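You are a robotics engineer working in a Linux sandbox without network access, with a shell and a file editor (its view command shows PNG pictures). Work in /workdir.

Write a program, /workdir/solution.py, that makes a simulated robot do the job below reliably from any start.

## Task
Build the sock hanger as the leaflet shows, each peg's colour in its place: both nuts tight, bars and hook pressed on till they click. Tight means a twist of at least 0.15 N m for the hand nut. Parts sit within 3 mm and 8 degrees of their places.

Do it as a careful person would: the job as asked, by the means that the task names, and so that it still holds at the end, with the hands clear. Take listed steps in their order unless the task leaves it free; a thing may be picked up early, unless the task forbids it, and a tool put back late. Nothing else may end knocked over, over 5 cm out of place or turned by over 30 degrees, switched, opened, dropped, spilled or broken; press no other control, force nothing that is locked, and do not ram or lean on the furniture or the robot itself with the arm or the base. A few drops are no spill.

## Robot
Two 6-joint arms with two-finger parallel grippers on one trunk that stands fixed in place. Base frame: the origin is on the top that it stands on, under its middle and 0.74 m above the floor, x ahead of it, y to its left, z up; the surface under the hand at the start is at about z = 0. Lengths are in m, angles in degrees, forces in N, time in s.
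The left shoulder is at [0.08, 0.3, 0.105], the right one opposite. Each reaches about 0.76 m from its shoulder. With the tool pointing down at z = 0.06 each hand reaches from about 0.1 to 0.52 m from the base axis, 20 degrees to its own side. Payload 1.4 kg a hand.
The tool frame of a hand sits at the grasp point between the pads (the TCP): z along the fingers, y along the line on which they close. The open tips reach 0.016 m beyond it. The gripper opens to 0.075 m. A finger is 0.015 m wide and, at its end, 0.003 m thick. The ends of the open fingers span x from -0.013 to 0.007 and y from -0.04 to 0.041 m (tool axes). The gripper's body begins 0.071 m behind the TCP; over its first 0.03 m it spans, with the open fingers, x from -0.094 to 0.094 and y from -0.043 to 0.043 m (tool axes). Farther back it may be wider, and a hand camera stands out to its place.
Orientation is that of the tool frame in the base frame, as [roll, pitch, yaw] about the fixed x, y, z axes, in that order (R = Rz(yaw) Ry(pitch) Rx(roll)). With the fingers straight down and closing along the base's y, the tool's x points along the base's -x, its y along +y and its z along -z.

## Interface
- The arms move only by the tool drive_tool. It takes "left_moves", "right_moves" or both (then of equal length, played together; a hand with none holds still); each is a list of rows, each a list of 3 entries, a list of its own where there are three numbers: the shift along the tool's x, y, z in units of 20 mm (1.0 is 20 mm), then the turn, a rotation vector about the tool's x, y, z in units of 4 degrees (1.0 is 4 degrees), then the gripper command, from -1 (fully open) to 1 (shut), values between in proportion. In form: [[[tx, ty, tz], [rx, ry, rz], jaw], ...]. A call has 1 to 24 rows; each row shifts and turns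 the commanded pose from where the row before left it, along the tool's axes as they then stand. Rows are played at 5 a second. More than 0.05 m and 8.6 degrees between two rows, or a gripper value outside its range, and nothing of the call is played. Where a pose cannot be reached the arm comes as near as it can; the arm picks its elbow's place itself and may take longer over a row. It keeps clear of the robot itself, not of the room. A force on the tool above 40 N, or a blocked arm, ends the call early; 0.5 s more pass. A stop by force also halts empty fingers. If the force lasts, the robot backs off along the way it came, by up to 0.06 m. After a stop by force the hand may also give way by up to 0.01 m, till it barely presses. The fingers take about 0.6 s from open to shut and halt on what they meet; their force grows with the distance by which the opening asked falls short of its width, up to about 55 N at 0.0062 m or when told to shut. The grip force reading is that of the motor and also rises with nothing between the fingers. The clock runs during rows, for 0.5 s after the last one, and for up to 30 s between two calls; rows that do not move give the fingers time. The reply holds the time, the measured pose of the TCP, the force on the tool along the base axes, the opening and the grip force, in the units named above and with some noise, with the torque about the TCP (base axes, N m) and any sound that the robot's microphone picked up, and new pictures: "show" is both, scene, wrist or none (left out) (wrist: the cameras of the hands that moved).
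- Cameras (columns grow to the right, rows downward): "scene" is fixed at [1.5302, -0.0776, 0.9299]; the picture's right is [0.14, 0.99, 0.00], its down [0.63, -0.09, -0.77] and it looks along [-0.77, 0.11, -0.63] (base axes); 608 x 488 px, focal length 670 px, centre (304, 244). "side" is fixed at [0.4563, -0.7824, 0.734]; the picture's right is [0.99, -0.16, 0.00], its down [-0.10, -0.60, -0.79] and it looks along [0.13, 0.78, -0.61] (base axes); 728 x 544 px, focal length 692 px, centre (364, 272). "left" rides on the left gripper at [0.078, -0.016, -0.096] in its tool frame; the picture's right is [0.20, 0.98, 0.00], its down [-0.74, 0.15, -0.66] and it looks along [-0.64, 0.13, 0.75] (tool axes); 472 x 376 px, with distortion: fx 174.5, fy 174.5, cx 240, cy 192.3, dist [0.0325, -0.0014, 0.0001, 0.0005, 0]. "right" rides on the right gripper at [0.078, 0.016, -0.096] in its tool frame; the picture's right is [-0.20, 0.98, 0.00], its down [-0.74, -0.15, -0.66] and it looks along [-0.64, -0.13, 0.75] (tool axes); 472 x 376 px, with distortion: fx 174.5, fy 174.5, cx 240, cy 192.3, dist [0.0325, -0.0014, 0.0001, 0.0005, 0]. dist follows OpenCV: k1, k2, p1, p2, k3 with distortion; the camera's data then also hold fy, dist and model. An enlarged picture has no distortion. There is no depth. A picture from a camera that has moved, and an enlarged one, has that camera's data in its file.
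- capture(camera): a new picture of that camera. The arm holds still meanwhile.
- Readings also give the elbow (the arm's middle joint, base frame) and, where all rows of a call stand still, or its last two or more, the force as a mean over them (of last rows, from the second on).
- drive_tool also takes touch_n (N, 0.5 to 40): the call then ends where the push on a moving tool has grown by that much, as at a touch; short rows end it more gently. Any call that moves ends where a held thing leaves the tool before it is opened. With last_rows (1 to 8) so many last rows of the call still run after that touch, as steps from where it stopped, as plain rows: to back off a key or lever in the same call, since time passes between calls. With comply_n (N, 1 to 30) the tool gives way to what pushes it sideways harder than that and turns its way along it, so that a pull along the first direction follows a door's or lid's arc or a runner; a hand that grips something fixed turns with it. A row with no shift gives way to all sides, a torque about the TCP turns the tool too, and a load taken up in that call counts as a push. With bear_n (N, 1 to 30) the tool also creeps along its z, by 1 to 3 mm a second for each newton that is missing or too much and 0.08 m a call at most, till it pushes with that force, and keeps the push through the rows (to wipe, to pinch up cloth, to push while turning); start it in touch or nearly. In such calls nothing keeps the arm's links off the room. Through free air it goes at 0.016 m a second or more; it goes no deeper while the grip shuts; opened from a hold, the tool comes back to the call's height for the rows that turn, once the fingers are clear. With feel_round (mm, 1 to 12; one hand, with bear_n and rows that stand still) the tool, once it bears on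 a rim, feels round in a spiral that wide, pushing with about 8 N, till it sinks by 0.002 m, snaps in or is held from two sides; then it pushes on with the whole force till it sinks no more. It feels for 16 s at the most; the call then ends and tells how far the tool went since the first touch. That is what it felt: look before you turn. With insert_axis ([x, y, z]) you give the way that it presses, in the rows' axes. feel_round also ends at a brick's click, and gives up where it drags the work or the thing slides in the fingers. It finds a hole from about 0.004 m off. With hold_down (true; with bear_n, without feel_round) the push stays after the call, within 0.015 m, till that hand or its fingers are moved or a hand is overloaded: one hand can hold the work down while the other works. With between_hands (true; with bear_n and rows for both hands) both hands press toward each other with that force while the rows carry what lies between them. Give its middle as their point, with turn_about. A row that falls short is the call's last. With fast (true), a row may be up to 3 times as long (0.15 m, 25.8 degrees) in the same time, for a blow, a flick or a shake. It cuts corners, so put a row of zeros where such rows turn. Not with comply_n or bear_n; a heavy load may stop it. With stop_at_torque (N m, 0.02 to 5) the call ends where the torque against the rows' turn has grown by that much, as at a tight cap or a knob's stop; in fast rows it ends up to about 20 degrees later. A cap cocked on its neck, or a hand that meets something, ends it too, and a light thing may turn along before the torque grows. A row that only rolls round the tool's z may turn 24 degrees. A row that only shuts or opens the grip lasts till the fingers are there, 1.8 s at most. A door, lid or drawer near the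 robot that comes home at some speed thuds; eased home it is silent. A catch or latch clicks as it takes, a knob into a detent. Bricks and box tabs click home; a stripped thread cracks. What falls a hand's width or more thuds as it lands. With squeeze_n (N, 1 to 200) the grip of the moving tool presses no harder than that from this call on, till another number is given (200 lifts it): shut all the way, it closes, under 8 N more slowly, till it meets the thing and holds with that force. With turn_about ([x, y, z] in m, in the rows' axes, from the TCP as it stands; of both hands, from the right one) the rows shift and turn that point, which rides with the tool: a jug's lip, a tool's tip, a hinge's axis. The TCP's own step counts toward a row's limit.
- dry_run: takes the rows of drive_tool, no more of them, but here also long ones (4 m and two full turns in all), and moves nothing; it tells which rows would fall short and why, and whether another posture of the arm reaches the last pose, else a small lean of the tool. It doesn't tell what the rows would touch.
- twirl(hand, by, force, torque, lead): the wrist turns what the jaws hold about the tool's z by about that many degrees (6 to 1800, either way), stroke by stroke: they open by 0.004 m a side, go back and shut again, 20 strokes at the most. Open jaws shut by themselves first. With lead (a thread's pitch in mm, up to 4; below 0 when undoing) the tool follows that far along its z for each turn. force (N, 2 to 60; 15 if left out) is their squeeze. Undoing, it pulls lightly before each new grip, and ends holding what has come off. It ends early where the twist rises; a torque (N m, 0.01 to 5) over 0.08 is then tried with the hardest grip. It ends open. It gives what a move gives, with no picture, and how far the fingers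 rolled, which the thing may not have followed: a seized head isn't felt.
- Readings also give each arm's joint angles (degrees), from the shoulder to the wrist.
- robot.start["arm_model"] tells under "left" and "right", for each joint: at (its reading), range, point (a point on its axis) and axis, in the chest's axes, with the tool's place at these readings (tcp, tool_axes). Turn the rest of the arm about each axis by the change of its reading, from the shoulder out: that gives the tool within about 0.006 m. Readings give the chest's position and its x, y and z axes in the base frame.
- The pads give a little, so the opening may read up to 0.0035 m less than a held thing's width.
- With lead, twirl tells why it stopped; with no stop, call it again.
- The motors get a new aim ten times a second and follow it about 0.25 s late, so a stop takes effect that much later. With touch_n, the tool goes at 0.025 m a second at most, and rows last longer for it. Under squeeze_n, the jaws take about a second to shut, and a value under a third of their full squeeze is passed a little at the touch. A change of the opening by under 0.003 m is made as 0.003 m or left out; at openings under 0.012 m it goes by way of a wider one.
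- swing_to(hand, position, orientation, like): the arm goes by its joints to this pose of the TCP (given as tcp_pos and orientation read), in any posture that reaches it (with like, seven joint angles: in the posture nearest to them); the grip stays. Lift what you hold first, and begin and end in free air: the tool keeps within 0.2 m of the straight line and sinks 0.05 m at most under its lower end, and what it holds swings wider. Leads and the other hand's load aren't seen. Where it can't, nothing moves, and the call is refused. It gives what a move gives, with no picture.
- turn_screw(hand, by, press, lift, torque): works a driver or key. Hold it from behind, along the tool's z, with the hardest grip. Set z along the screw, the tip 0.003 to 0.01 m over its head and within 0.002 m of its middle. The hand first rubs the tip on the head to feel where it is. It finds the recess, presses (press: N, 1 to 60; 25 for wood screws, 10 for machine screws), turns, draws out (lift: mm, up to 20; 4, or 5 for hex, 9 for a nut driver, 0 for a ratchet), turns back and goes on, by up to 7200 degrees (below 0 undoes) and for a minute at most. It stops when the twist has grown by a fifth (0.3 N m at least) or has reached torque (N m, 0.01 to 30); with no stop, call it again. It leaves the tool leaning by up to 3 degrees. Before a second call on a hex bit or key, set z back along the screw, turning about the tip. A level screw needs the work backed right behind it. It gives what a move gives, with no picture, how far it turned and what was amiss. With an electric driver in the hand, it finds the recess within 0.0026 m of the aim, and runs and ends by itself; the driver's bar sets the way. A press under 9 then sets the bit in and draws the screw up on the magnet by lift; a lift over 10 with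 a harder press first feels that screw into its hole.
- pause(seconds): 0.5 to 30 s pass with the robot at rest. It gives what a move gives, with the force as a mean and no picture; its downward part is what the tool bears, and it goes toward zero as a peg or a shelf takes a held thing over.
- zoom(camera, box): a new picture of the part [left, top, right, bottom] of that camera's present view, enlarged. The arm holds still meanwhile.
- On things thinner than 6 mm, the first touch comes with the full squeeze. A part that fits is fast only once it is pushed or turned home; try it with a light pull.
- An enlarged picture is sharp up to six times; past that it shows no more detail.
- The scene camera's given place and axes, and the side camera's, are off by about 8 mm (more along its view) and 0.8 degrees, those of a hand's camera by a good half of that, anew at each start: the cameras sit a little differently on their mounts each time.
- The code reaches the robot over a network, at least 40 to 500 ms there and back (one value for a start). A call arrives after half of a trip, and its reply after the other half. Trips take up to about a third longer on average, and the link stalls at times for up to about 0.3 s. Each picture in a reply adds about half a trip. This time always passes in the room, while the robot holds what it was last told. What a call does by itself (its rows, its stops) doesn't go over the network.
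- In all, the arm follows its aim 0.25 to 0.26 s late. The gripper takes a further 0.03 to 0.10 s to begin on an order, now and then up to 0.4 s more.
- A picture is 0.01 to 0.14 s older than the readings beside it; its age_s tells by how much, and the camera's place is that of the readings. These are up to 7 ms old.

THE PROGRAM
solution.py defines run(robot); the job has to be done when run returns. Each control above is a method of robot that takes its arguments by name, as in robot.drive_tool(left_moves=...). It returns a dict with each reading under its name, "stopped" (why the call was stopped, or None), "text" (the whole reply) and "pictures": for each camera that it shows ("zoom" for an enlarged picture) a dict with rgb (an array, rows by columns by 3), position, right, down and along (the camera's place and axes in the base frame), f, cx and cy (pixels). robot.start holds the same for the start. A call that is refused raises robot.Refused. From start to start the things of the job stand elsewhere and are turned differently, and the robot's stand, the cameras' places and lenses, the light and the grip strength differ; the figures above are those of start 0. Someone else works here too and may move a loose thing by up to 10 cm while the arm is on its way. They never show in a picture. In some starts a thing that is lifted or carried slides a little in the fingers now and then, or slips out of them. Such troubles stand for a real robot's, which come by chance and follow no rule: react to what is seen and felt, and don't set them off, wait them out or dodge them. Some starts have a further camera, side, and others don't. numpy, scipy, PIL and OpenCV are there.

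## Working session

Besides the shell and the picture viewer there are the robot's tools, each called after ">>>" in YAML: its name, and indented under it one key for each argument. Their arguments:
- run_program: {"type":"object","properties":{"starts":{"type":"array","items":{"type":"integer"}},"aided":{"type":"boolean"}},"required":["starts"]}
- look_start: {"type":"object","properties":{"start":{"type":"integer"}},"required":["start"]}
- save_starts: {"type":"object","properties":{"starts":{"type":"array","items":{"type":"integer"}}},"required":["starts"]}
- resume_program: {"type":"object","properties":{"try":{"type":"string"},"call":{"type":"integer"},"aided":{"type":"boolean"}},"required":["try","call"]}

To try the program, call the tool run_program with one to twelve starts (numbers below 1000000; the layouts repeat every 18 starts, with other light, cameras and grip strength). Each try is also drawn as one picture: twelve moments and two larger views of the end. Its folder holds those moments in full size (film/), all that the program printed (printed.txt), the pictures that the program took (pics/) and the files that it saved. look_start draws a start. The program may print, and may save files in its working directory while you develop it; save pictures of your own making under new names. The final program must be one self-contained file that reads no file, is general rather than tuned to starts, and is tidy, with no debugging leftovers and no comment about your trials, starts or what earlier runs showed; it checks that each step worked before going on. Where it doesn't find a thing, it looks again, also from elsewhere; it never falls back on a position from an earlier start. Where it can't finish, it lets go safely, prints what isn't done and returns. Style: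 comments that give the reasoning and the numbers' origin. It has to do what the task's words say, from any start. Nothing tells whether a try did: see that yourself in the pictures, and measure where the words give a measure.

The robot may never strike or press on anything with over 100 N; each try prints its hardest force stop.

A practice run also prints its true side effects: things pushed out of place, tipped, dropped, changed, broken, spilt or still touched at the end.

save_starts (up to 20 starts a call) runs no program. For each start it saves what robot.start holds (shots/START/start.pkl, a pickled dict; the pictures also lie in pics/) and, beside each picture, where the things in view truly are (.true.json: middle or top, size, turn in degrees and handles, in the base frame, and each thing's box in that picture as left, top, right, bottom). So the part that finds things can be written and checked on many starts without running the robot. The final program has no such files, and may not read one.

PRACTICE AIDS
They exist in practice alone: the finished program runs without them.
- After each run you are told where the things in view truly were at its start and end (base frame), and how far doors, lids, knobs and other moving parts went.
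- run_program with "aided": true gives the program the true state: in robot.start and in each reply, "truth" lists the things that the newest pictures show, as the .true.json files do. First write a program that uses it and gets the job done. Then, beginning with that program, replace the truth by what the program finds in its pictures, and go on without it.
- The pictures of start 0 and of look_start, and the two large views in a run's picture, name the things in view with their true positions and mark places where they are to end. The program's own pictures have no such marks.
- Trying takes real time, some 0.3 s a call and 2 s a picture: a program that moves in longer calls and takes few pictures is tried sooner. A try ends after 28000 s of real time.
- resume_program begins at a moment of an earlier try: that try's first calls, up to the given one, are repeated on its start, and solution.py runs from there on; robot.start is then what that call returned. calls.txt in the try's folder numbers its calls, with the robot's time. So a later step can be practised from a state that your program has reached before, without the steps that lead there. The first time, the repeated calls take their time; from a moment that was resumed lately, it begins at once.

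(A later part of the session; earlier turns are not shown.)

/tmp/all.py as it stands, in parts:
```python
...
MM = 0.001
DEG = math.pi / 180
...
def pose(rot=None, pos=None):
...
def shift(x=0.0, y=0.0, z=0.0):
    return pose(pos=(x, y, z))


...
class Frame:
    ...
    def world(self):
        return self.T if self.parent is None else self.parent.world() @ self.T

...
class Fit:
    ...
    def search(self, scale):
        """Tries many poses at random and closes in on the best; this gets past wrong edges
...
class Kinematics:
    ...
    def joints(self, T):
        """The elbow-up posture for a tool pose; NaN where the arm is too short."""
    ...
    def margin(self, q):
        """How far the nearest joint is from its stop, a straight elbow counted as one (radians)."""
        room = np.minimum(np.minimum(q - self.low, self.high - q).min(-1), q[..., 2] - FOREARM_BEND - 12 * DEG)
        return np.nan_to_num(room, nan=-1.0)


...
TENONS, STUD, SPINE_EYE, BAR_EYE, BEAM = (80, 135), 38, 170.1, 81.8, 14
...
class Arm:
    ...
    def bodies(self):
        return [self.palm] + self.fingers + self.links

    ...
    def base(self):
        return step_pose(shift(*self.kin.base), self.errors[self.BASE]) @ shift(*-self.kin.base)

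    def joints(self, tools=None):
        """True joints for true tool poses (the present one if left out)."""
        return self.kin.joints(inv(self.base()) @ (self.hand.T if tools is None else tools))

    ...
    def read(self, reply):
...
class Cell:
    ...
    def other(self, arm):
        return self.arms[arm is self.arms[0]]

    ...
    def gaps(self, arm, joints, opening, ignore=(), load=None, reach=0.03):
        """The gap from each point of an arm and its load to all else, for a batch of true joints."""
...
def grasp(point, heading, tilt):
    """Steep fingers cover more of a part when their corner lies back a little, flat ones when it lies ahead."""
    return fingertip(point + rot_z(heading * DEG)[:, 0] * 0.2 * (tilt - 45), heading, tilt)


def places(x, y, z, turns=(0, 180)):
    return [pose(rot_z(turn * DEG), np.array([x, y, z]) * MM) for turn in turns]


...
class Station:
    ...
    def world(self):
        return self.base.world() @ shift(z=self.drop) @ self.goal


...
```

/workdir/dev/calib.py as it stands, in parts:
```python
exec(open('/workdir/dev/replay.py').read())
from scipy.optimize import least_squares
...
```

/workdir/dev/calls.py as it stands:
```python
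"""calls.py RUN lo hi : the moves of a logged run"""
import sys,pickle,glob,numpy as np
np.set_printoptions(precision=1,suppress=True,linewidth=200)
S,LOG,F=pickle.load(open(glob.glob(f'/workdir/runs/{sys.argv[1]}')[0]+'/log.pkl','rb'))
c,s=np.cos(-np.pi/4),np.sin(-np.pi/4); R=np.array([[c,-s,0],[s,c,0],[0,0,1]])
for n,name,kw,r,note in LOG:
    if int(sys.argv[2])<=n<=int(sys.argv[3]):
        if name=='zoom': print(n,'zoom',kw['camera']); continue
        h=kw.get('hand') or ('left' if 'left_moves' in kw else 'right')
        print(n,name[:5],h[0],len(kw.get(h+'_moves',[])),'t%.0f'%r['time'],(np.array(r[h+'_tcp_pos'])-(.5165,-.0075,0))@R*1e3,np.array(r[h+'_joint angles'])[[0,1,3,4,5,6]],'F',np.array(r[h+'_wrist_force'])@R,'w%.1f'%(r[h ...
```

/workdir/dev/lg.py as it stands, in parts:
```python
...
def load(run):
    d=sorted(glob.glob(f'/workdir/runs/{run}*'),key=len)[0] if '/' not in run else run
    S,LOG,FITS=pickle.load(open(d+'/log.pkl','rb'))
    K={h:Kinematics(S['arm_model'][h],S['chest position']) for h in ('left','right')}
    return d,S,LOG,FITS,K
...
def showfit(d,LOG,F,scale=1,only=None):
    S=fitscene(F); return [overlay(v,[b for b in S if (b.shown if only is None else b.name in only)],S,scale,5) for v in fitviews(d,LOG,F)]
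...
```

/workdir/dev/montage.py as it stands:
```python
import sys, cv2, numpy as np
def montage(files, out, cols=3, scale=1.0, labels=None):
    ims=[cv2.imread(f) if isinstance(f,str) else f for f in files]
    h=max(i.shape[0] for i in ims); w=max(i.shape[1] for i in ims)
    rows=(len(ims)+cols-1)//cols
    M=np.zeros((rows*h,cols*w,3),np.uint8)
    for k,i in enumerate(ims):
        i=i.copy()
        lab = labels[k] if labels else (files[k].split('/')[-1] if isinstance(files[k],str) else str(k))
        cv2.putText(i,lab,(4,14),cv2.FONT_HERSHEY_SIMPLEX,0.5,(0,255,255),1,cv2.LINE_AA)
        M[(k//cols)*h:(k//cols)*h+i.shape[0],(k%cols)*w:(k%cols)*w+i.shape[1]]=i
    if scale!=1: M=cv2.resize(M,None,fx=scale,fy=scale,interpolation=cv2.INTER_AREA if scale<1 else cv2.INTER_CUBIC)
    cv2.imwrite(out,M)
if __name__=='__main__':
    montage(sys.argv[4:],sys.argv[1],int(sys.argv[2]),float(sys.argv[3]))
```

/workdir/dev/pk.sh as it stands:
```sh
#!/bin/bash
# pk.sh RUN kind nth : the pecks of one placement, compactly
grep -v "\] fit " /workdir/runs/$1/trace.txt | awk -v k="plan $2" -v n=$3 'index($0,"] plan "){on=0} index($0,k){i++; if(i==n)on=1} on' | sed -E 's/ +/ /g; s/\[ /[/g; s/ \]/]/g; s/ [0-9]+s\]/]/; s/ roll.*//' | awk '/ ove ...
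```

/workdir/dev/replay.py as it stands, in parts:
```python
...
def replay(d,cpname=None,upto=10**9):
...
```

View /workdir/view/m51.png

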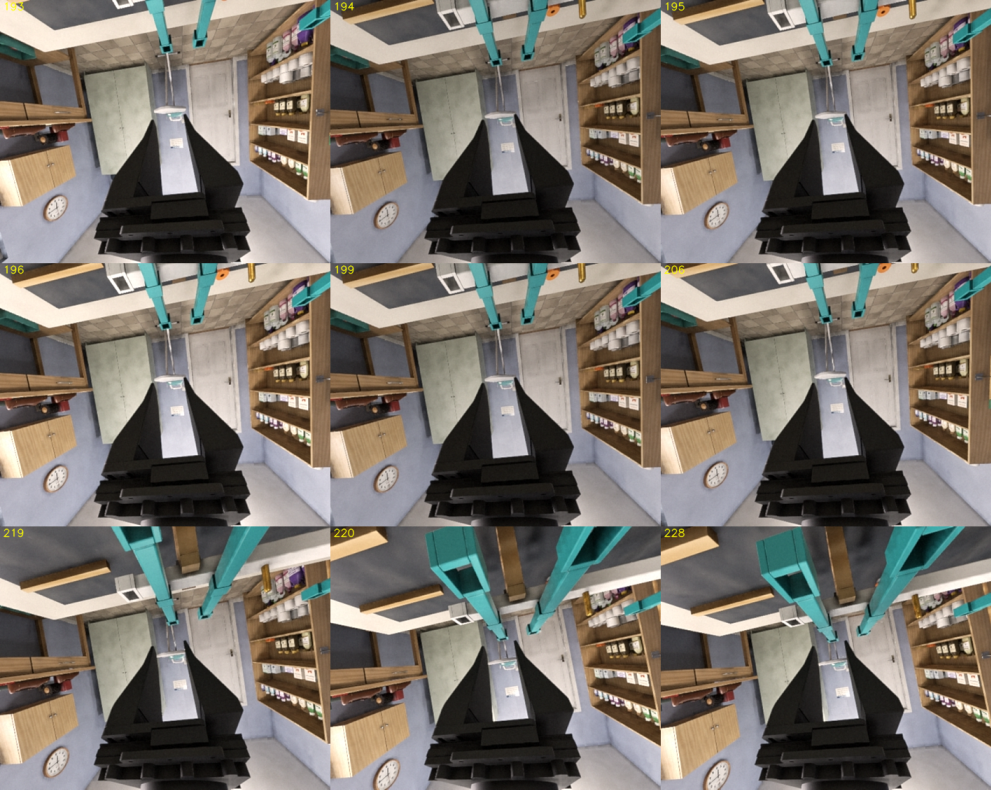

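```bash
cd /workdir; grep -n "" runs/039_start3/trace.txt | awk -F: '$1>0' | grep -A60 "checkpoint nut2" | sed -E 's/^[0-9]+[:-]//; s/ +/ /g' | cut -c1-210 | head -50; python3 dev/calls.py 039_start3 648 668
```

```text
[640 970s] checkpoint nut2
[640 970s] cpu 6
[640 970s] plan blue 7.0 108 [('right', [-228.0, -92.0, 76.0], (59, 89)), ('right', [133.0, 80.0, 129.0], (60, 89))]
[644 980s] fit 221 0.82/502 right:2.3,0.2 blue:1.6,0.7(0.75/12) cpu0.2
[646 982s] fit 222 0.84/500 right:0.6,0.1 cpu0.2
[648 984s] grip [-0.93 0.92 0.31]
[650 988s] lift 0.018 [-0.26 0.3 19.26] [-0.02 -0.29 0.12] [-0.1 -0.7 -2.4]
[651 989s] lift 0.036 [-0.07 1.24 37.73] [ 0.04 -0.45 0.24] [-1.5 -0.8 -3.1]
[656 996s] fit 223 0.92/633 right:1.5,0.1 cam:0.7,0.0 blue:2.0,3.7(0.95/150) bar:0.3,0.1(0.88/130) spine:0.2,1.4(0.93/70) cpu0.2
[659 998s] fit 224 0.70/608 right:4.9,0.8 cam:0.5,0.0 blue:1.7,1.9(0.48/152) bar:0.0,0.1(0.80/125) spine:0.7,0.2(0.79/68) cpu0.2
[661 998s] fit 225 0.65/598 right:4.2,0.6 cam:0.4,0.0 blue:1.4,3.8(0.47/148) bar:0.1,0.0(0.78/116) spine:0.8,0.3(0.76/72) cpu0.2
[661 998s] TROUBLE the blue is not seen in the hand
[661 998s] ^
 File "solution.py", line 2516, in stages
 if n not in skip: t=time.process_time(); f(); checkpoint(c,n); say('cpu',round(time.process_time()-t))
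 ~^^
 File "solution.py", line 2384, in <lambda>
 ('blue', lambda: self.put_pegs(0)), ('yellow', lambda: self.put_pegs(1)),
 ~~~~~~~~~~~~~^^^
 File "solution.py", line 2371, in put_pegs
 self.bring(self.named(self.colours[group], self.tray), stations(base, goals, PEG_LENGTH, (4, 11, 18, 25)))
 ~~~~~~~~~~^^^^^^^^^^^^^^^^^^^^^^^^^^^^^^^^^^^^^^^^^^^^^^^^^^^^^^^^^^^^^^^^^^^^^^^^^^^^^^^^^^^^^^^^^^^^^^^^
 File "solution.py", line 2088, in bring
 part = self.recover(arm, hold, start, ends)
 File "solution.py", line 2065, in recover
 raise Trouble(f'the {part.name} can neither be placed nor put back')
<run_path>.Trouble: the blue can neither be placed nor put back

648 swing r 0 t984 [-246.1 -103.   112.4] [ 67.9   2.3 126.2  -9.1 111.1  19.6] F [-0.6 -0.6 -3.3] w28.3   
649 drive r 1 t987 [-245.4 -102.8  115.5] [ 67.8   1.8 126.2  -9.  111.1  19.6] F [-1.   0.4  0.9] w12.7   
650 drive r 3 t988 [-245.3 -102.7  134.8] [ 67.8   0.1 123.4  -4.8 111.1  19.5] F [ 0.4 -0.6 -2.4] w12.7   
651 drive r 3 t989 [-244.7 -101.8  153.2] [ 67.6  -1.1 120.4  -0.8 111.   19.5] F [-0.5 -1.6 -3.1] w12.7   
652 drive r 4 t991 [-244.4 -103.2  183.2] [ 67.6  -2.7 114.8   6.5 110.8  19.4] F [ 0.2 -0.5 -1.9] w12.7   
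653 drive r 1 t992 [-244.4 -103.2  183.9] [ 67.6  -2.8 114.8   6.5 110.8  19.4] F [ 0.3  0.3 -1.3] w12.0   
654 drive r 16 t996 [127.6  61.4 217.3] [17.3 48.  36.9 33.2 66.9 -8.3] F [-3.6 -7.4 -3.4] w12.0   
655 zoom right
656 zoom scene
657 swing r 0 t998 [131.6  72.6 214.3] [ 16.8  57.   20.7  40.5  63.7 -11.2] F [-2.3 -3.8 -1.7] w12.0   
658 zoom right
659 zoom scene
660 zoom right
661 zoom scene
```

```bash
cd /workdir; grep -A70 "checkpoint blue" runs/039_start8/trace.txt | sed -E 's/ +/ /g' | cut -c1-210 | head -32;  python3 dev/calls.py 039_start8 842 870 | head -40; for s in 3 8 9 10 13 14; do grep -E "plan (blue|yellow|red)" runs/039_start$s/trace.txt | sed -E 's/ +/ /g; s/\.0//g' | cut -c1-150 | head -5 | grep -E "\[(13[0-9]|[78][0-9]), 8"; done
```

```text
[790 1222s] checkpoint blue
[790 1222s] cpu 9
[790 1222s] plan yellow 4.5 158 [('right', [-272.0, -92.0, 76.0], (53, 89)), ('right', [79.0, 82.0, 114.0], (54, 89))]
[794 1233s] fit 251 0.76/506 right:0.6,0.2 yellow:0.8,0.1(0.86/14) cpu0.1
[796 1235s] fit 252 0.74/484 right:1.0,0.1 cpu0.1
[797 1237s] grip [0.09 0.69 1.32]
[799 1241s] lift 0.018 [-1.35 0.14 18.76] [-0.16 -0.15 -0.09] [ 0.3 -0.6 -1.9]
[800 1242s] lift 0.036 [-0.03 -0.11 36.37] [ 0. -0.02 -0.05] [-0.5 -2.4 -3.8]
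[805 1248s] fit 253 0.69/877 BAD[0.42, 0.78] right:4.7,1.0 cam:0.5,0.0 yellow:1.5,1.8(0.74/148) bar:0.2,0.2(0.69/160) spine:1.3,7.3(1.00/48) cpu0.2
[807 1248s] fit 254 0.79/850 right:3.2,0.6 cam:1.0,0.0 yellow:0.4,2.6(0.85/143) bar:0.1,0.2(0.68/144) spine:1.0,0.6(0.98/46) cpu0.2
[810 1252s] fit 255 0.63/817 right:3.3,0.5 cam:0.6,0.0 yellow:3.9,2.9(0.55/142) bar:0.2,0.1(0.68/130) spine:1.3,6.7(0.85/53) cpu0.2
[810 1252s] over [ 3.96 -4.8 35.64] aside [0. 0.] roll -6.4
[810 1252s] TROUBLE out of the right arm's reach
[810 1252s] ages
 if n not in skip: t=time.process_time(); f(); checkpoint(c,n); say('cpu',round(time.process_time()-t))
 ~^^
 File "solution.py", line 2384, in <lambda>
 ('blue', lambda: self.put_pegs(0)), ('yellow', lambda: self.put_pegs(1)),
 ~~~~~~~~~~~~~^^^
 File "solution.py", line 2371, in put_pegs
 self.bring(self.named(self.colours[group], self.tray), stations(base, goals, PEG_LENGTH, (4, 11, 18, 25)))
 ~~~~~~~~~~^^^^^^^^^^^^^^^^^^^^^^^^^^^^^^^^^^^^^^^^^^^^^^^^^^^^^^^^^^^^^^^^^^^^^^^^^^^^^^^^^^^^^^^^^^^^^^^^
 File "solution.py", line 2088, in bring
 part = self.recover(arm, hold, start, ends)
 File "solution.py", line 2065, in recover
 raise Trouble(f'the {part.name} can neither be placed nor put back')
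<run_path>.Trouble: the yellow can neither be placed nor put back

[640 970s] plan blue 7 108 [('right', [-228, -92, 76], (59, 89)), ('right', [133, 80, 129], (60, 89))]
[671 1078s] plan blue 6.9 150 [('right', [-228, -92, 76], (59, 89)), ('right', [134, 80, 128], (60, 89))]
[790 1222s] plan yellow 4.5 158 [('right', [-272, -92, 76], (53, 89)), ('right', [79, 82, 114], (54, 89))]
[705 1329s] plan blue 7.4 127 [('left', [-272, -0, 76], (71, -1)), ('left', [134, 81, 109], (71, -1))]
[809 1496s] plan yellow 5.8 209 [('right', [-272, -92, 76], (56, 89)), ('right', [82, 81, 122], (57, 86))]
[679 961s] plan blue 7.1 90 [('left', [-228, 92, 76], (68, -1)), ('left', [134, 81, 107], (68, -1))]
[797 1080s] plan yellow 7.3 259 [('right', [-272, -92, 76], (59, 89)), ('right', [80, 81, 128], (60, 89))]
[680 1095s] plan blue 7.3 116 [('right', [-228, -92, 76], (59, 88)), ('right', [135, 81, 127], (60, 88))]
[784 1230s] plan yellow 5.7 177 [('right', [-272, -92, 76], (56, 88)), ('right', [80, 81, 119], (56, 88))]
[610 951s] plan blue 6.9 127 [('left', [-228, 92, 76], (68, -1)), ('left', [136, 82, 106], (69, -2))]
[714 1069s] plan yellow 7 261 [('right', [-272, -92, 76], (59, 89)), ('right', [81, 82, 127], (59, 89))]
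```

```bash
cd /workdir; export OMP_NUM_THREADS=1 OPENBLAS_NUM_THREADS=1; cat > /tmp/v.py <<'E'
exec(open('/workdir/dev/replay.py').read())
for run in ('039_start3','039_start8'):
    c=replay(run,'nut2')
    print(run,[ (a.errors[a.BASE][:3]*1e3).round() for a in c.arms])
    for x,y in ((135,82),(80,82),(135,-82),(170,0)):
        if y: base=min(c.bars,key=lambda b:abs(b.T[0,3]-x*MM)); goal=places(0,y*np.sign(base.T[0,0]),BEAM)[0]
        else: base=c.spine; goal=places(x,0,0)[0]
        P=(base.world()@goal)[:3,3]; G=pose(c.tray.T[:3,:3],P)
        for a,h in ((c.arms[1],90),(c.arms[0],0)):
            out=[]
            for t in range(50,81,3):
                T=G@grasp(np.array([0,0,2]),h,t)
                q=a.joints(np.array([shift(z=z*MM)@T for z in (58+15,58,25,18,11,4)]))
                g=c.gaps(a,np.nan_to_num(q[2:]),0.028,c.other(a).bodies(),reach=.012).min(1)*1e3
                dr=[d for d,gg in zip((25,18,11,4),g) if gg>3]
                if np.isfinite(q[1,2]) and a.kin.margin(q[1:]).min()>0: out.append(f"t{t}:{q[0,2]/DEG:.0f}/{q[1,2]/DEG:.0f} d{min(dr) if dr else '-'}")
            print((x,y),a.side,' | '.join(out[:8]))
E
python3 /tmp/v.py
```

```text
039_start3 [array([-14.,  -3.,  -1.]), array([ 7.,  6., -4.])]
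(135, 82) right t59:29/38 d18 | t62:43/48 d- | t65:52/56 d- | t68:59/63 d- | t71:65/68 d- | t74:70/73 d- | t77:75/77 d- | t80:79/81 d4
(135, 82) left t74:32/39 d4 | t77:43/47 d4 | t80:50/53 d4
(80, 82) right t53:nan/33 d4 | t56:39/46 d11 | t59:49/55 d18 | t62:57/62 d25 | t65:64/68 d- | t68:70/73 d- | t71:75/78 d- | t74:79/82 d-
(80, 82) left t59:nan/27 d25 | t62:34/42 d- | t65:46/51 d- | t68:54/58 d- | t71:60/64 d4 | t74:66/69 d4 | t77:71/73 d4 | t80:75/77 d4
(135, -82) right t50:78/82 d4 | t53:83/87 d4 | t56:88/91 d4 | t59:92/95 d4 | t62:96/99 d4 | t65:100/103 d4 | t68:104/107 d4 | t71:108/111 d4
(135, -82) left t62:nan/27 d4 | t65:35/42 d4 | t68:46/51 d4 | t71:54/57 d4 | t74:60/63 d4 | t77:65/68 d4 | t80:70/72 d4
(170, 0) right t50:45/51 d4 | t53:53/58 d4 | t56:61/65 d4 | t59:67/71 d4 | t62:73/76 d4 | t65:78/81 d4 | t68:82/85 d4 | t71:87/89 d4
(170, 0) left t74:27/35 d- | t77:39/44 d- | t80:47/50 d-
039_start8 [array([11., -2., -5.]), array([15.,  6., -7.])]
(135, 82) right t56:nan/31 d11 | t59:37/44 d25 | t62:47/53 d- | t65:56/60 d- | t68:62/66 d- | t71:68/71 d- | t74:73/76 d- | t77:77/80 d-
(135, 82) left t68:31/39 d4 | t71:43/48 d4 | t74:51/55 d4 | t77:57/60 d4 | t80:62/65 d4
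(80, 82) right t53:30/39 d4 | t56:44/50 d11 | t59:53/58 d25 | t62:60/65 d- | t65:67/70 d- | t68:72/76 d- | t71:77/80 d- | t74:82/84 d-
(80, 82) left t56:26/37 d18 | t59:42/48 d25 | t62:51/56 d- | t65:59/63 d- | t68:65/69 d- | t71:71/74 d4 | t74:75/78 d4 | t77:80/82 d4
(135, -82) right t50:80/84 d4 | t53:85/88 d4 | t56:89/93 d4 | t59:94/97 d4 | t62:98/101 d4 | t65:102/105 d4 | t68:106/108 d4 | t71:109/112 d4
(135, -82) left t59:nan/31 d4 | t62:38/44 d4 | t65:48/53 d4 | t68:56/60 d4 | t71:62/66 d4 | t74:68/71 d4 | t77:72/75 d4 | t80:77/79 d4
(170, 0) right t50:49/54 d4 | t53:57/61 d4 | t56:64/68 d4 | t59:70/73 d4 | t62:75/78 d4 | t65:80/83 d4 | t68:84/87 d4 | t71:89/91 d4
(170, 0) left t68:21/32 d- | t71:38/43 d- | t74:47/51 d- | t77:54/57 d- | t80:59/62 d-
```

```bash
cd /workdir; grep -l "left the tool" runs/0*/trace.txt runs/0*/printed.txt 2>/dev/null; for f in $(grep -l "left the tool" runs/0*/trace.txt); do echo $f; grep -B3 -A12 "left the tool" $f | grep -v "\] fit " | sed -E 's/ +/ /g; s/\.0\b//g' | cut -c1-170 | head -14; done; grep -B4 -A14 "TROUBLE the nut" runs/039_start9/trace.txt | sed -E 's/ +/ /g; s/\.0\b//g' | cut -c1-170
```

```text
runs/032_start3/trace.txt
runs/038_start3/trace.txt
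runs/039_start1/trace.txt
runs/039_start9/trace.txt
runs/032_start3/printed.txt
runs/032_start3/trace.txt
[91 120s] grip [0.23 0.54 1.29]
[94 124s] STOPPED drive_tool stopped in row 5 (right hand): the held thing left the tool; the commanded pose is now the measured one
[94 124s] ()-t))
 ~^^
 File "solution.py", line 1597, in put_bars
 self.bars = [self.mount('bar', places(x, 0, 0), self.arms[1:], [min(self.named('bar', self.tray), key=lambda bar: bar.T[0, 3])])
 ~~~~~~~~~~^^^^^^^^^^^^^^^^^^^^^^^^^^^^^^^^^^^^^^^^^^^^^^^^^^^^^^^^^^^^^^^^^^^^^^^^^^^^^^^^^^^^^^^^^^^^^^^^^^^^^^^^^
 File "solution.py", line 1502, in mount
 self.enter(arm, self.spine, goal, entry * MM, 7 * MM)
 ~~~~~~~~~~^^^^^^^^^^^^^^^^^^^^^^^^^^^^^^^^^^^^^^^^^^^
 File "solution.py", line 1385, in enter
 self.travel(arm, over(0.02))
 ~~~~~~~~~~~^^^^^^^^^^^^^^^^^
 File "solution.py", line 1170, in travel
runs/038_start3/trace.txt
[856 1200s] grip [0.4 0.26 0.28]
[858 1203s] STOPPED drive_tool stopped in row 5 (right hand): the held thing left the tool; the commanded pose is now the measured one
[858 1203s] TROUBLE the red slipped from the fingers
[863 1206s] locate red 1.18 [-272. -46. 76. 0. 0. 0.]
[867 1215s] locate red 1.31 [-272. -46. 76. 0. 0. 0.]
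[867 1215s] plan red 3.3 66 [('right', [-272, -46, 76], (53, 88)), ('right', [170, -0, 92], (54, 88))]
[873 1227s] grip [ 1.42 0.16 -0.24]
runs/039_start1/trace.txt
[41 73s] leaflet [-109.26 -195.68 33.42 0.84 -0.64 12.72]
[41 73s] route cpu 3
[42 79s] STOPPED drive_tool stopped in row 5 (left hand): the held thing left the tool; the commanded pose is now the measured one
[42 79s] TROUBLE the leaflet slipped from the fingers
runs/039_start9/trace.txt
[577 988s] turn 40 62 0.0196 [ 0.09 0.15 -0.01] stopped in row 15 (right hand): the torque grew by the amount asked; the commanded pose is now the measured one ['stopped'
[581 994s] nut [38.96 0.17 7.07] -167
[583 1004s] STOPPED drive_tool stopped in row 16 (right hand): the held thing left the tool; the commanded pose is now the measured one
[583 1004s] turn 40 66 0 [0. 0.03 0. ] stopped in row 16 (right hand): the held thing left the tool; the commanded pose is now the measured one ['stopped', 'stopped in ro
[590 1012s] tray [ 0.23 -0.93 -0. -0. -0. -0.26]
[590 1012s] checkpoint nut1
[590 1012s] cpu 7
[590 1012s] plan nut 3.1 193 [('left', [31, 100, 8], (50, -14)), ('left', [-38, -2, 106], (49, 19))]
[596 1031s] grip [-0.3 0.44 1.33]
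[604 1042s] over [-0.81 1. 6.32] aside [0. 0.] roll 0.8
[54 112s] checkpoint parked
[54 112s] cpu 3
[54 112s] plan nut 1.3 199 [('left', [-30, 100, 8], (41, 16)), ('left', [0, -100, 8], (41, 0))]
[57 123s] fit 132 0.75/233 left:3.7,0.6 nut:2.6,0(0.09/35) cpu0.1
[57 123s] TROUBLE the nut is not where it was
[60 127s] fit 133 0.94/479 cam:1.6,0 cpu0.1
[61 127s] fit 134 0.88/628 cam:1.5,0 cpu0.1
[61 127s] fit 135 0.00/8 BAD[0, 0] nut:0,0(0.00/8) cpu0
[61 127s] fit 136 0.81/59 nut:1.9,6.6(0.81/59) cpu0
[61 127s] fit 137 0.83/54 nut:0.9,5.8(0.83/54) cpu0
[61 127s] fit 138 0.84/64 nut:1.9,4.7(0.84/64) cpu0
[61 127s] fit 139 0.79/57 nut:1.5,5.4(0.79/57) cpu0
[61 127s] fit 140 0.79/57 nut:1.5,5.4(0.79/57) cpu0
[61 127s] fit 141 1.00/2 nut:4.5,0.7(1.00/2) cpu0
[61 127s] fit 142 1.00/2 nut:3.3,0.2(1.00/2) cpu0
[61 127s] fit 143 0.75/8 nut:1.2,2.3(0.75/8) cpu0
[61 127s] fit 144 1.00/2 nut:4,0.8(1.00/2) cpu0
[61 127s] fit 145 1.00/3 nut:4.8,0.1(1.00/3) cpu0
[61 127s] locate nut 1.1 [ -74.75 49.66 8. 0. 0. -168.37]
```

```bash
cd /workdir; dev/pk.sh 039_start9 bar 3 200 | head -34; dev/pk.sh 039_start13 bar 3 200 | head -22
```

```text
[139] plan bar 3.8 82 [('right', [307.0, 0.0, 20.0], (56, 89)), ('right', [80.0, 0.0, 91.0], (56, 89))]
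[144] grip [0.09 0.08 1.07]
[152] over [-1.96 -1.83 7.21] aside [0. 0.]  peck 7 [0.74 0.86 -4.08] seen [-0.29 1.17 -1.93] [-0.34 0.22 0.23] base [-0.08 -0.07 -1.12 -0.03 0.09 -0.01]
[152] over [-1.96 -1.83 7.21] aside [0. 0.]  peck 11 [1.21 3.09 -4.83] seen [0.24 3.08 -1.81] [-1.7 0.58 0.12] base [-0.24 0.02 -1.48 -0.31 0.07 0.02]
[152] over [-1.96 -1.83 7.21] aside [0. 0.]  peck 15 [1.49 2.96 -7.7] seen [-0.21 3.59 -1.9] [-2.05 0.62 0.32] base [-0.02 0.01 -2.77 -0.25 0.07 0.]
[162] over [-1.37 -3.28 5.04] aside [0.12 -1.8]  peck 7 [1.14 -0.73 -4.19] seen [-0.1 -1.4 -2.23] [-1.3 0.31 -0.] base [-0.15 0.02 -0.39 -0.33 0.11 0.]
[162] over [-1.37 -3.28 5.04] aside [0.12 -1.8]  peck 11 [1.67 0.37 -5.11] seen [0.15 1.09 -2.25] [-1.8 0.54 0.4] base [-0.02 -0.02 -1.3 -0.27 0.09 -0.11]
[162] over [-1.37 -3.28 5.04] aside [0.12 -1.8]  peck 15 [1.85 1.82 -7.46] seen [0.22 2.56 -2.04] [-2.59 0.58 0.44] base [0.09 -0.06 -2.34 -0.29 0.08 -0.08]
[172] over [-0.67 -4.57 6.13] aside [0.01 -3.08]  peck 7 [0.86 -2.05 -4.54] seen [-1.22 -2.18 -2.48] [-1.68 0.37 0.25] base [-0.02 -0.04 -0.06 -0.36 0.12 -0.09]
[172] over [-0.67 -4.57 6.13] aside [0.01 -3.08]  peck 11 [1.7 -0.62 -6.] seen [-0.41 -0.33 -2.29] [-2.15 0.57 0.4] base [0.05 -0.04 -1.29 -0.27 0.11 -0.07]
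[172] over [-0.67 -4.57 6.13] aside [0.01 -3.08]  peck 15 [1.41 0.39 -8.59] seen [-0.6 0.68 -2.07] [-2.94 0.72 0.52] base [0.15 -0.01 -2.41 -0.33 0.1 -0.05]
[182] over [-0.4 -4.62 4.28] aside [0.25 -3.35]  peck 7 [0.56 -2.47 -5.01] seen [-0.83 -3.04 -2.54] [-2.08 0.34 0.22] base [-0.08 -0.01 -0.12 -0.38 0.14 -0.06]
[182] over [-0.4 -4.62 4.28] aside [0.25 -3.35]  peck 11 [1.49 -1.28 -6.67] seen [-0.33 -1.5 -2.54] [-2.39 0.4 0.43] base [0.04 -0.01 -1.75 -0.29 0.12 -0.04]
[182] over [-0.4 -4.62 4.28] aside [0.25 -3.35]  peck 15 [2.44 0.33 -7.99] seen [0.7 0.2 -2.38] [-3.3 0.93 0.42] base [0.04 0.04 -1.7 -0.41 0.14 -0.02]
[194] over [-2.38 -4.91 8.13] aside [0.04 -3.41]  peck 11 [1.71 -0.37 -5.59] seen [1.74 -0.52 -2.04] [-1.57 0.62 -0.15] base [-0.25 0.04 -1.75 -0.2 0.06 -0.06]
[194] over [-2.38 -4.91 8.13] aside [0.04 -3.41]  peck 15 [1.31 0.09 -7.6] seen [1.5 0.39 -2.] [-2.51 0.69 -0.07] base [-0.14 0.04 -2.56 -0.29 0.05 -0.03]
[202] over [-0.35 -3.65 6.45] aside [-0.41 -3.53]  peck 7 [0.51 -2.3 -4.62] seen [1.08 -2.97 -2.36] [-1.26 0.38 -0.22] base [-0.22 0.03 -0.74 -0.29 0.11 -0.04]
[202] over [-0.35 -3.65 6.45] aside [-0.41 -3.53]  peck 11 [1.25 -1.16 -5.54] seen [1.64 -1.57 -2.1] [-1.77 0.53 -0.28] base [-0.25 0.05 -1.35 -0.2 0.09 -0.03]
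[202] over [-0.35 -3.65 6.45] aside [-0.41 -3.53]  peck 15 [1.42 0.38 -7.76] seen [1.53 0.3 -2.26] [-2.63 0.73 -0.01] base [-0.12 0.05 -2.21 -0.28 0.08 -0.03]
[212] over [-0.23 -4.41 4.59] aside [-0.87 -3.62]  peck 7 [-0.06 -2.08 -4.53] seen [0.55 -2.44 -2.28] [-2. 0.61 -0.39] base [-0.27 0.05 -0.27 -0.32 0.1 -0.03]
[212] over [-0.23 -4.41 4.59] aside [-0.87 -3.62]  peck 11 [0.56 -1.16 -6.64] seen [-0.13 -1.18 -2.51] [-2.14 0.6 -0.24] base [-0.19 0.09 -1.28 -0.2 0.08 -0.03]
[212] over [-0.23 -4.41 4.59] aside [-0.87 -3.62]  peck 15 [0.4 -0.55 -8.5] seen [-0.33 -0.47 -2.4] [-2.78 0.69 0.09] base [-0.02 0.02 -2.31 -0.25 0.07 -0.04]
[222] over [-0.9 -4.57 4.95] aside [-0.77 -3.48]  peck 7 [0.12 -2.32 -3.74] seen [0.72 -2.9 -2.48] [-2.05 0.43 -0.43] base [-0.54 0.14 0.12 -0.2 0.08 -0.02]
[222] over [-0.9 -4.57 4.95] aside [-0.77 -3.48]  peck 11 [-0.01 -1.02 -6.46] seen [0.58 -1.31 -2.49] [-2.35 0.4 -0.05] base [-0.35 0.09 -0.46 -0.2 0.08 -0.02]
[222] over [-0.9 -4.57 4.95] aside [-0.77 -3.48]  peck 15 [1.64 0.54 -6.36] seen [2.64 0.83 -2.14] [-3.18 0.99 -0.14] base [-0.25 -0.01 -0.19 -0.16 0.05 -0.17]
[234] over [-1.4 -4.3 8.48] aside [-1.56 -3.73]  peck 7 [-1.82 -2.26 -3.95] seen [-2.47 -2.09 -2.71] [-1.13 -0.04 -0.31] base [-0.19 -0.02 -0.21 -0.14 0.12 -0.06]
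[234] over [-1.4 -4.3 8.48] aside [-1.56 -3.73]  peck 11 [-1.09 -1.93 -7.2] seen [-2.25 -1.23 -7.19] [-0.85 0.13 -0.05] base [0.01 -0.1 -0.15 -0.05 0.12 -0.12]
[240] down [1.19 2.37 1.53 -0.41 0.13 0.01] [0.8 0.5 1.8]
[244] bar [-0.1 -0.18 1.29 0.62 -1.59 2.13] spine [-0.44 0. 0.05 0.67 0.08 -0.22]
[124] plan bar 3.6 84 [('right', [306.0, 0.0, 20.0], (56, 89)), ('right', [81.0, -0.0, 91.0], (56, 89))]
[129] grip [1.16 -0.58 -0.29]
[137] over [1.42 -0.71 3.36] aside [0. 0.]  peck 11 [0.99 3.39 -3.51] seen [0.25 3.2 -0.83] [-1.95 0.61 0.29] base [-0.09 -0.05 -2.07 -0.73 -0.05 0.03]
[137] over [1.42 -0.71 3.36] aside [0. 0.]  peck 15 [0.75 3.89 -6.43] seen [-0.76 3.36 -1.79] [-2.4 1.04 1.12] base [0.1 -0.01 -3.34 -0.68 0.03 0.02]
[145] over [-1.93 -2.83 4.44] aside [0.46 -1.8]  peck 11 [2.22 1.5 -3.87] seen [1.02 0.81 -1.16] [-3.07 0.77 0.15] base [-0.08 -0.02 -1.65 -1.08 -0.04 0.06]
[145] over [-1.93 -2.83 4.44] aside [0.46 -1.8]  peck 15 [1.55 1.77 -5.98] seen [0.44 0.77 -1.49] [-4.19 0.95 0.57] base [0.1 0.05 -2.63 -1.86 -0. 0.07]
[153] over [-0.38 -3.76 5.38] aside [0.24 -2.19]  peck 7 [1.3 -0.29 -3.65] seen [1.09 -1.31 -1.37] [-2.64 0.53 0.22] base [-0.38 0.02 -0.61 -0.82 -0.03 0.05]
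[153] over [-0.38 -3.76 5.38] aside [0.24 -2.19]  peck 11 [2.11 0.59 -5.36] seen [1.67 -0.05 -1.1] [-4.48 0.93 -0.] base [-0.04 0.1 -2.13 -1.83 -0.05 0.08]
[153] over [-0.38 -3.76 5.38] aside [0.24 -2.19]  peck 15 [1.01 0.6 -7.87] seen [-0.45 -0.14 -1.97] [-3.93 0.64 0.59] base [-0.06 0.14 -3.47 -1.32 -0.04 0.09]
[163] over [0.15 -3.91 3.47] aside [0.42 -2.13]  peck 7 [1.41 -1.29 -4.2] seen [0.84 -2.3 -1.47] [-3.61 0.41 -0.1] base [-0.3 0.07 -0.5 -1.23 -0.06 0.09]
[163] over [0.15 -3.91 3.47] aside [0.42 -2.13]  peck 11 [1.29 -0.36 -7.26] seen [0.45 -1.32 -1.76] [-3.57 0.52 0.29] base [-0.26 0.11 -2.21 -1.04 -0.02 0.09]
[163] over [0.15 -3.91 3.47] aside [0.42 -2.13]  peck 15 [2.11 0.77 -8.51] seen [0.44 0.08 -2.03] [-3.72 0.98 0.66] base [-0.27 0.14 -2.82 -0.69 0.05 0.08]
[175] over [-0.09 -3.59 9.24] aside [0.29 -2.15]  peck 11 [1.93 1.22 -4.09] seen [1.28 1.72 -0.86] [-1.63 0.69 0.14] base [-0.07 -0.03 -1.79 -0.04 0.1 -0.04]
[175] over [-0.09 -3.59 9.24] aside [0.29 -2.15]  peck 15 [1.63 1.39 -6.83] seen [1.15 1.83 -0.91] [-1.88 0.8 0.17] base [-0.12 -0. -3.08 0.05 0.11 -0.02]
[183] over [-1.24 -3.2 7.63] aside [-0.06 -2.7]  peck 7 [1.54 -1.26 -4.18] seen [0.55 -0.33 -1.26] [-1.27 0.5 0.24] base [0.14 -0.2 -0.96 -0.12 0.03 -0.2]
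[183] over [-1.24 -3.2 7.63] aside [-0.06 -2.7]  peck 11 [1.41 -0.17 -5.72] seen [0.06 0.9 -1.09] [-2.24 0.5 0.38] base [0.19 -0.18 -2.12 -0.33 -0.01 -0.18]
[183] over [-1.24 -3.2 7.63] aside [-0.06 -2.7]  peck 15 [2.33 0.96 -7.94] seen [1.08 2.21 -1.14] [-3.18 0.82 0.35] base [0.25 -0.15 -2.89 -0.43 -0.05 -0.15]
[193] over [-0.75 -4.22 4.16] aside [-0.38 -3.37]  peck 7 [0.47 -2.33 -4.78] seen [-1.67 -1.87 -3.29] [-2.39 0.11 0.41] base [0.09 -0.19 -0.44 -0.74 -0.08 -0.13]
[193] over [-0.75 -4.22 4.16] aside [-0.38 -3.37]  peck 11 [-0.01 -2.08 -10.34] seen [-1.71 -1.3 -8.58] [-1.95 0.14 0.53] base [0.07 -0.23 -0.37 -0.44 -0.07 -0.18]
[199] down [-0.07 2.23 -1.02 -0.2 0.16 0.09] [0.6 0.7 -0.1]
[203] bar [-0.2 -0.09 1.12 0.55 -1.2 0.85] spine [0.68 0.05 0.3 0.53 0.01 -0.17]
```

```bash
cd /workdir; for s in 3 8 9 10 13 14; do echo "== $s"; awk '/checkpoint ready/{on=1} on' runs/039_start$s/trace.txt | grep BAD | grep -E "left|right" | sed -E 's/ +/ /g; s/ cpu.*//; s/fit [0-9]+ //' | cut -c1-150 | head -7; done
```

```text
== 3
== 8
[805 1248s] 0.69/877 BAD[0.42, 0.78] right:4.7,1.0 cam:0.5,0.0 yellow:1.5,1.8(0.74/148) bar:0.2,0.2(0.69/160) spine:1.3,7.3(1.00/48)
== 9
== 10
== 13
== 14
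```

```bash
cd /workdir; cat > dev/bias.py <<'E'
import re,sys,glob,numpy as np
np.set_printoptions(precision=1,suppress=True,linewidth=200)
rows={}
for f in sorted(sum([glob.glob(f'/workdir/runs/{a}_*/trace.txt') for a in sys.argv[1:]],[])):
    key=None; cnt={}
    for l in open(f):
        m=re.search(r'\] plan (\w+) .*?\[(.*)\]$',l)
        if m:
            legs=eval('['+m.group(2)+']'); e=legs[1]; key=(m.group(1),int(round(e[1][0]/10))*10 if abs(e[1][0])>100 else int(round(e[1][0]/40))*40,int(round(e[1][1]/80))*80,e[0][0]); n=0
            key=(key[0] if key[0] not in('blue','yellow','red') else 'peg',)+((135*int(np.sign(key[1])) if 125<abs(key[1])<145 else key[1]),)+key[2:]
        m=re.search(r'peck .* seen \[(.*?)\]',l)
        if m and key:
            s=np.array(m.group(1).split(),float); n+=1
            if s[2]<-3: last=s
        if '] ' in l and ' down ' in l and key and n: rows.setdefault(key,[]).append(np.r_[last,n])
for k in sorted(rows):
    R=np.array(rows[k]); print(k,len(R),'mean',R[:,:2].mean(0),'sd',R[:,:2].std(0),'looks',R[:,3].astype(int))
E
python3 dev/bias.py 039; echo; python3 dev/bias.py 038 | grep bar
```

```text
('bar', -135, 0, 'r') 7 mean [-0.1 -0. ] sd [0.6 0.4] looks [2 1 1 2 1 2 3]
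('bar', -80, 0, 'r') 7 mean [0.1 0.2] sd [0.4 0.4] looks [1 1 1 1 1 3 2]
('bar', 80, 0, 'r') 7 mean [-1.  -0.6] sd [1.  0.7] looks [ 1  2 17  1  9  3 25]
('bar', 135, 0, 'r') 7 mean [-0.2 -0.1] sd [0.6 0.2] looks [3 1 1 1 2 3 1]
('hook', 0, 0, 'l') 4 mean [0.1 0.9] sd [0.3 0.3] looks [2 1 1 1]
('nut', -40, 0, 'l') 6 mean [0.2 0.2] sd [0.5 0.5] looks [3 1 2 1 4 1]
('nut', 40, 0, 'r') 6 mean [-0.1 -0.2] sd [0.2 0.5] looks [1 2 1 1 1 2]
('peg', -170, 0, 'l') 3 mean [-0.1 -0.7] sd [0.4 0.6] looks [1 1 1]
('peg', -170, 0, 'r') 1 mean [ 0.8 -0.3] sd [0. 0.] looks [1]
('peg', -135, -80, 'r') 5 mean [-0.3 -0.1] sd [0.4 0.6] looks [1 1 1 2 1]
('peg', -135, 80, 'l') 5 mean [-0.6  0.6] sd [0.7 1.4] looks [4 1 1 1 1]
('peg', -80, -80, 'r') 4 mean [-0.3 -0.7] sd [0.7 0.9] looks [1 1 1 1]
('peg', -80, 80, 'l') 1 mean [0.7 1.3] sd [0. 0.] looks [1]
('peg', -80, 80, 'r') 3 mean [-0.5 -0.5] sd [0.3 1.5] looks [1 1 1]
('peg', 80, -80, 'r') 4 mean [0.2 0.4] sd [0.7 1.1] looks [1 1 1 1]
('peg', 80, 80, 'r') 5 mean [-0.   0.6] sd [0.5 1.3] looks [1 1 1 1 1]
('peg', 135, -80, 'r') 5 mean [0.6 0.2] sd [0.4 0.8] looks [1 1 1 3 1]
('peg', 135, 80, 'l') 3 mean [-0.1 -0.2] sd [0.8 1.1] looks [2 1 1]
('peg', 135, 80, 'r') 2 mean [ 0.  -0.2] sd [0.5 0.3] looks [1 1]
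('peg', 170, 0, 'r') 4 mean [ 0.3 -0.5] sd [0.5 1.3] looks [1 1 2 1]
('post', 0, 0, 'l') 6 mean [-0.4  0.2] sd [0.3 0.4] looks [3 1 1 2 1 1]

('bar', 80, 0, 'r') 8 mean [-0.  -0.8] sd [1.1 1. ] looks [17 17 17 17 17 17 17 17]
```

```bash
cd /workdir; export OMP_NUM_THREADS=1 OPENBLAS_NUM_THREADS=1; grep -E "^\[(152|172|174|175|237|238|239|240) " runs/039_start9/trace.txt | cut -c1-170; cat > /tmp/v.py <<'E'
exec(open('/workdir/dev/lg.py').read())
d,S,LOG,FF,K=load('039_start9')
ims=[]
for n in (175,239):
    F=[f for f in FF if f['n']==n][-1]
    ims+=[cv2.resize(i,(708,564)) for i in showfit(d,LOG,F,1.5)]
montage(ims,'view/m50.png',2)
E
python3 /tmp/v.py
```

```text
[152 266s] fit 182 0.94/921 right:0.7,0.1 cam:0.4,0.0 bar:0.2,0.1(0.93/198) spine:0.1,0.1(0.95/365) cpu0.1
[152 266s]   over [-1.96 -1.83  7.21] aside [0. 0.] roll 0.5
[172 287s]   over [-0.67 -4.57  6.13] aside [ 0.01 -3.08] roll 0.5
[175 289s] fit 189 0.93/561 right:1.0,0.6 cam:0.9,0.0 bar:1.4,0.9(0.95/195) spine:0.1,0.4(0.92/359) cpu0.1
[175 289s]   peck 7 [ 0.86 -2.05 -4.54] seen [-1.22 -2.18 -2.48] [-1.68  0.37  0.25] base [-0.02 -0.04 -0.06 -0.36  0.12 -0.09]
[237 350s] fit 208 0.94/544 right:0.4,0.3 cam:1.3,0.0 bar:0.8,0.6(0.93/194) spine:0.3,0.2(0.95/344) cpu0.1
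[237 350s]   peck 7 [-1.82 -2.26 -3.95] seen [-2.47 -2.09 -2.71] [-1.13 -0.04 -0.31] base [-0.19 -0.02 -0.21 -0.14  0.12 -0.06]
[240 354s] fit 209 0.95/547 right:1.3,0.4 cam:1.4,0.0 bar:0.7,0.5(0.95/196) spine:0.2,0.2(0.95/345) cpu0.1
[240 354s]   peck 11 [-1.09 -1.93 -7.2 ] seen [-2.25 -1.23 -7.19] [-0.85  0.13 -0.05] base [ 0.01 -0.1  -0.15 -0.05  0.12 -0.12]
[240 354s]   down [ 1.19  2.37  1.53 -0.41  0.13  0.01] [0.8 0.5 1.8]Traceback (most recent call last):
  File "/tmp/v.py", line 5, in <module>
    F=[f for f in FF if f['n']==n][-1]
      ~~~~~~~~~~~~~~~~~~~~~~~~~~~~^^^^
IndexError: list index out of range
```

View /workdir/view/m50.png

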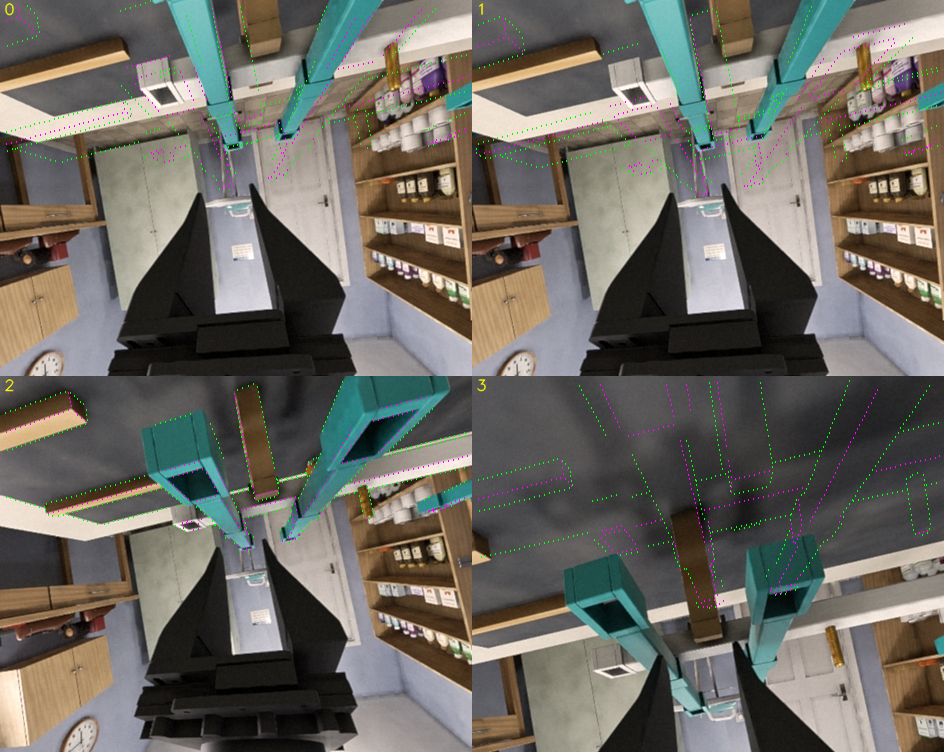

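```bash
cd /workdir; export OMP_NUM_THREADS=1 OPENBLAS_NUM_THREADS=1; cat > /tmp/v.py <<'E'
exec(open('/workdir/dev/lg.py').read())
d,S,LOG,FF,K=load('039_start9')
ims=[]
for n in (189,209):
    ims+=[cv2.resize(i,(708,564)) for i in showfit(d,LOG,FF[n],1.5)]
montage(ims,'view/m53.png',2)
E
python3 /tmp/v.py
```

```text
(no output)
```

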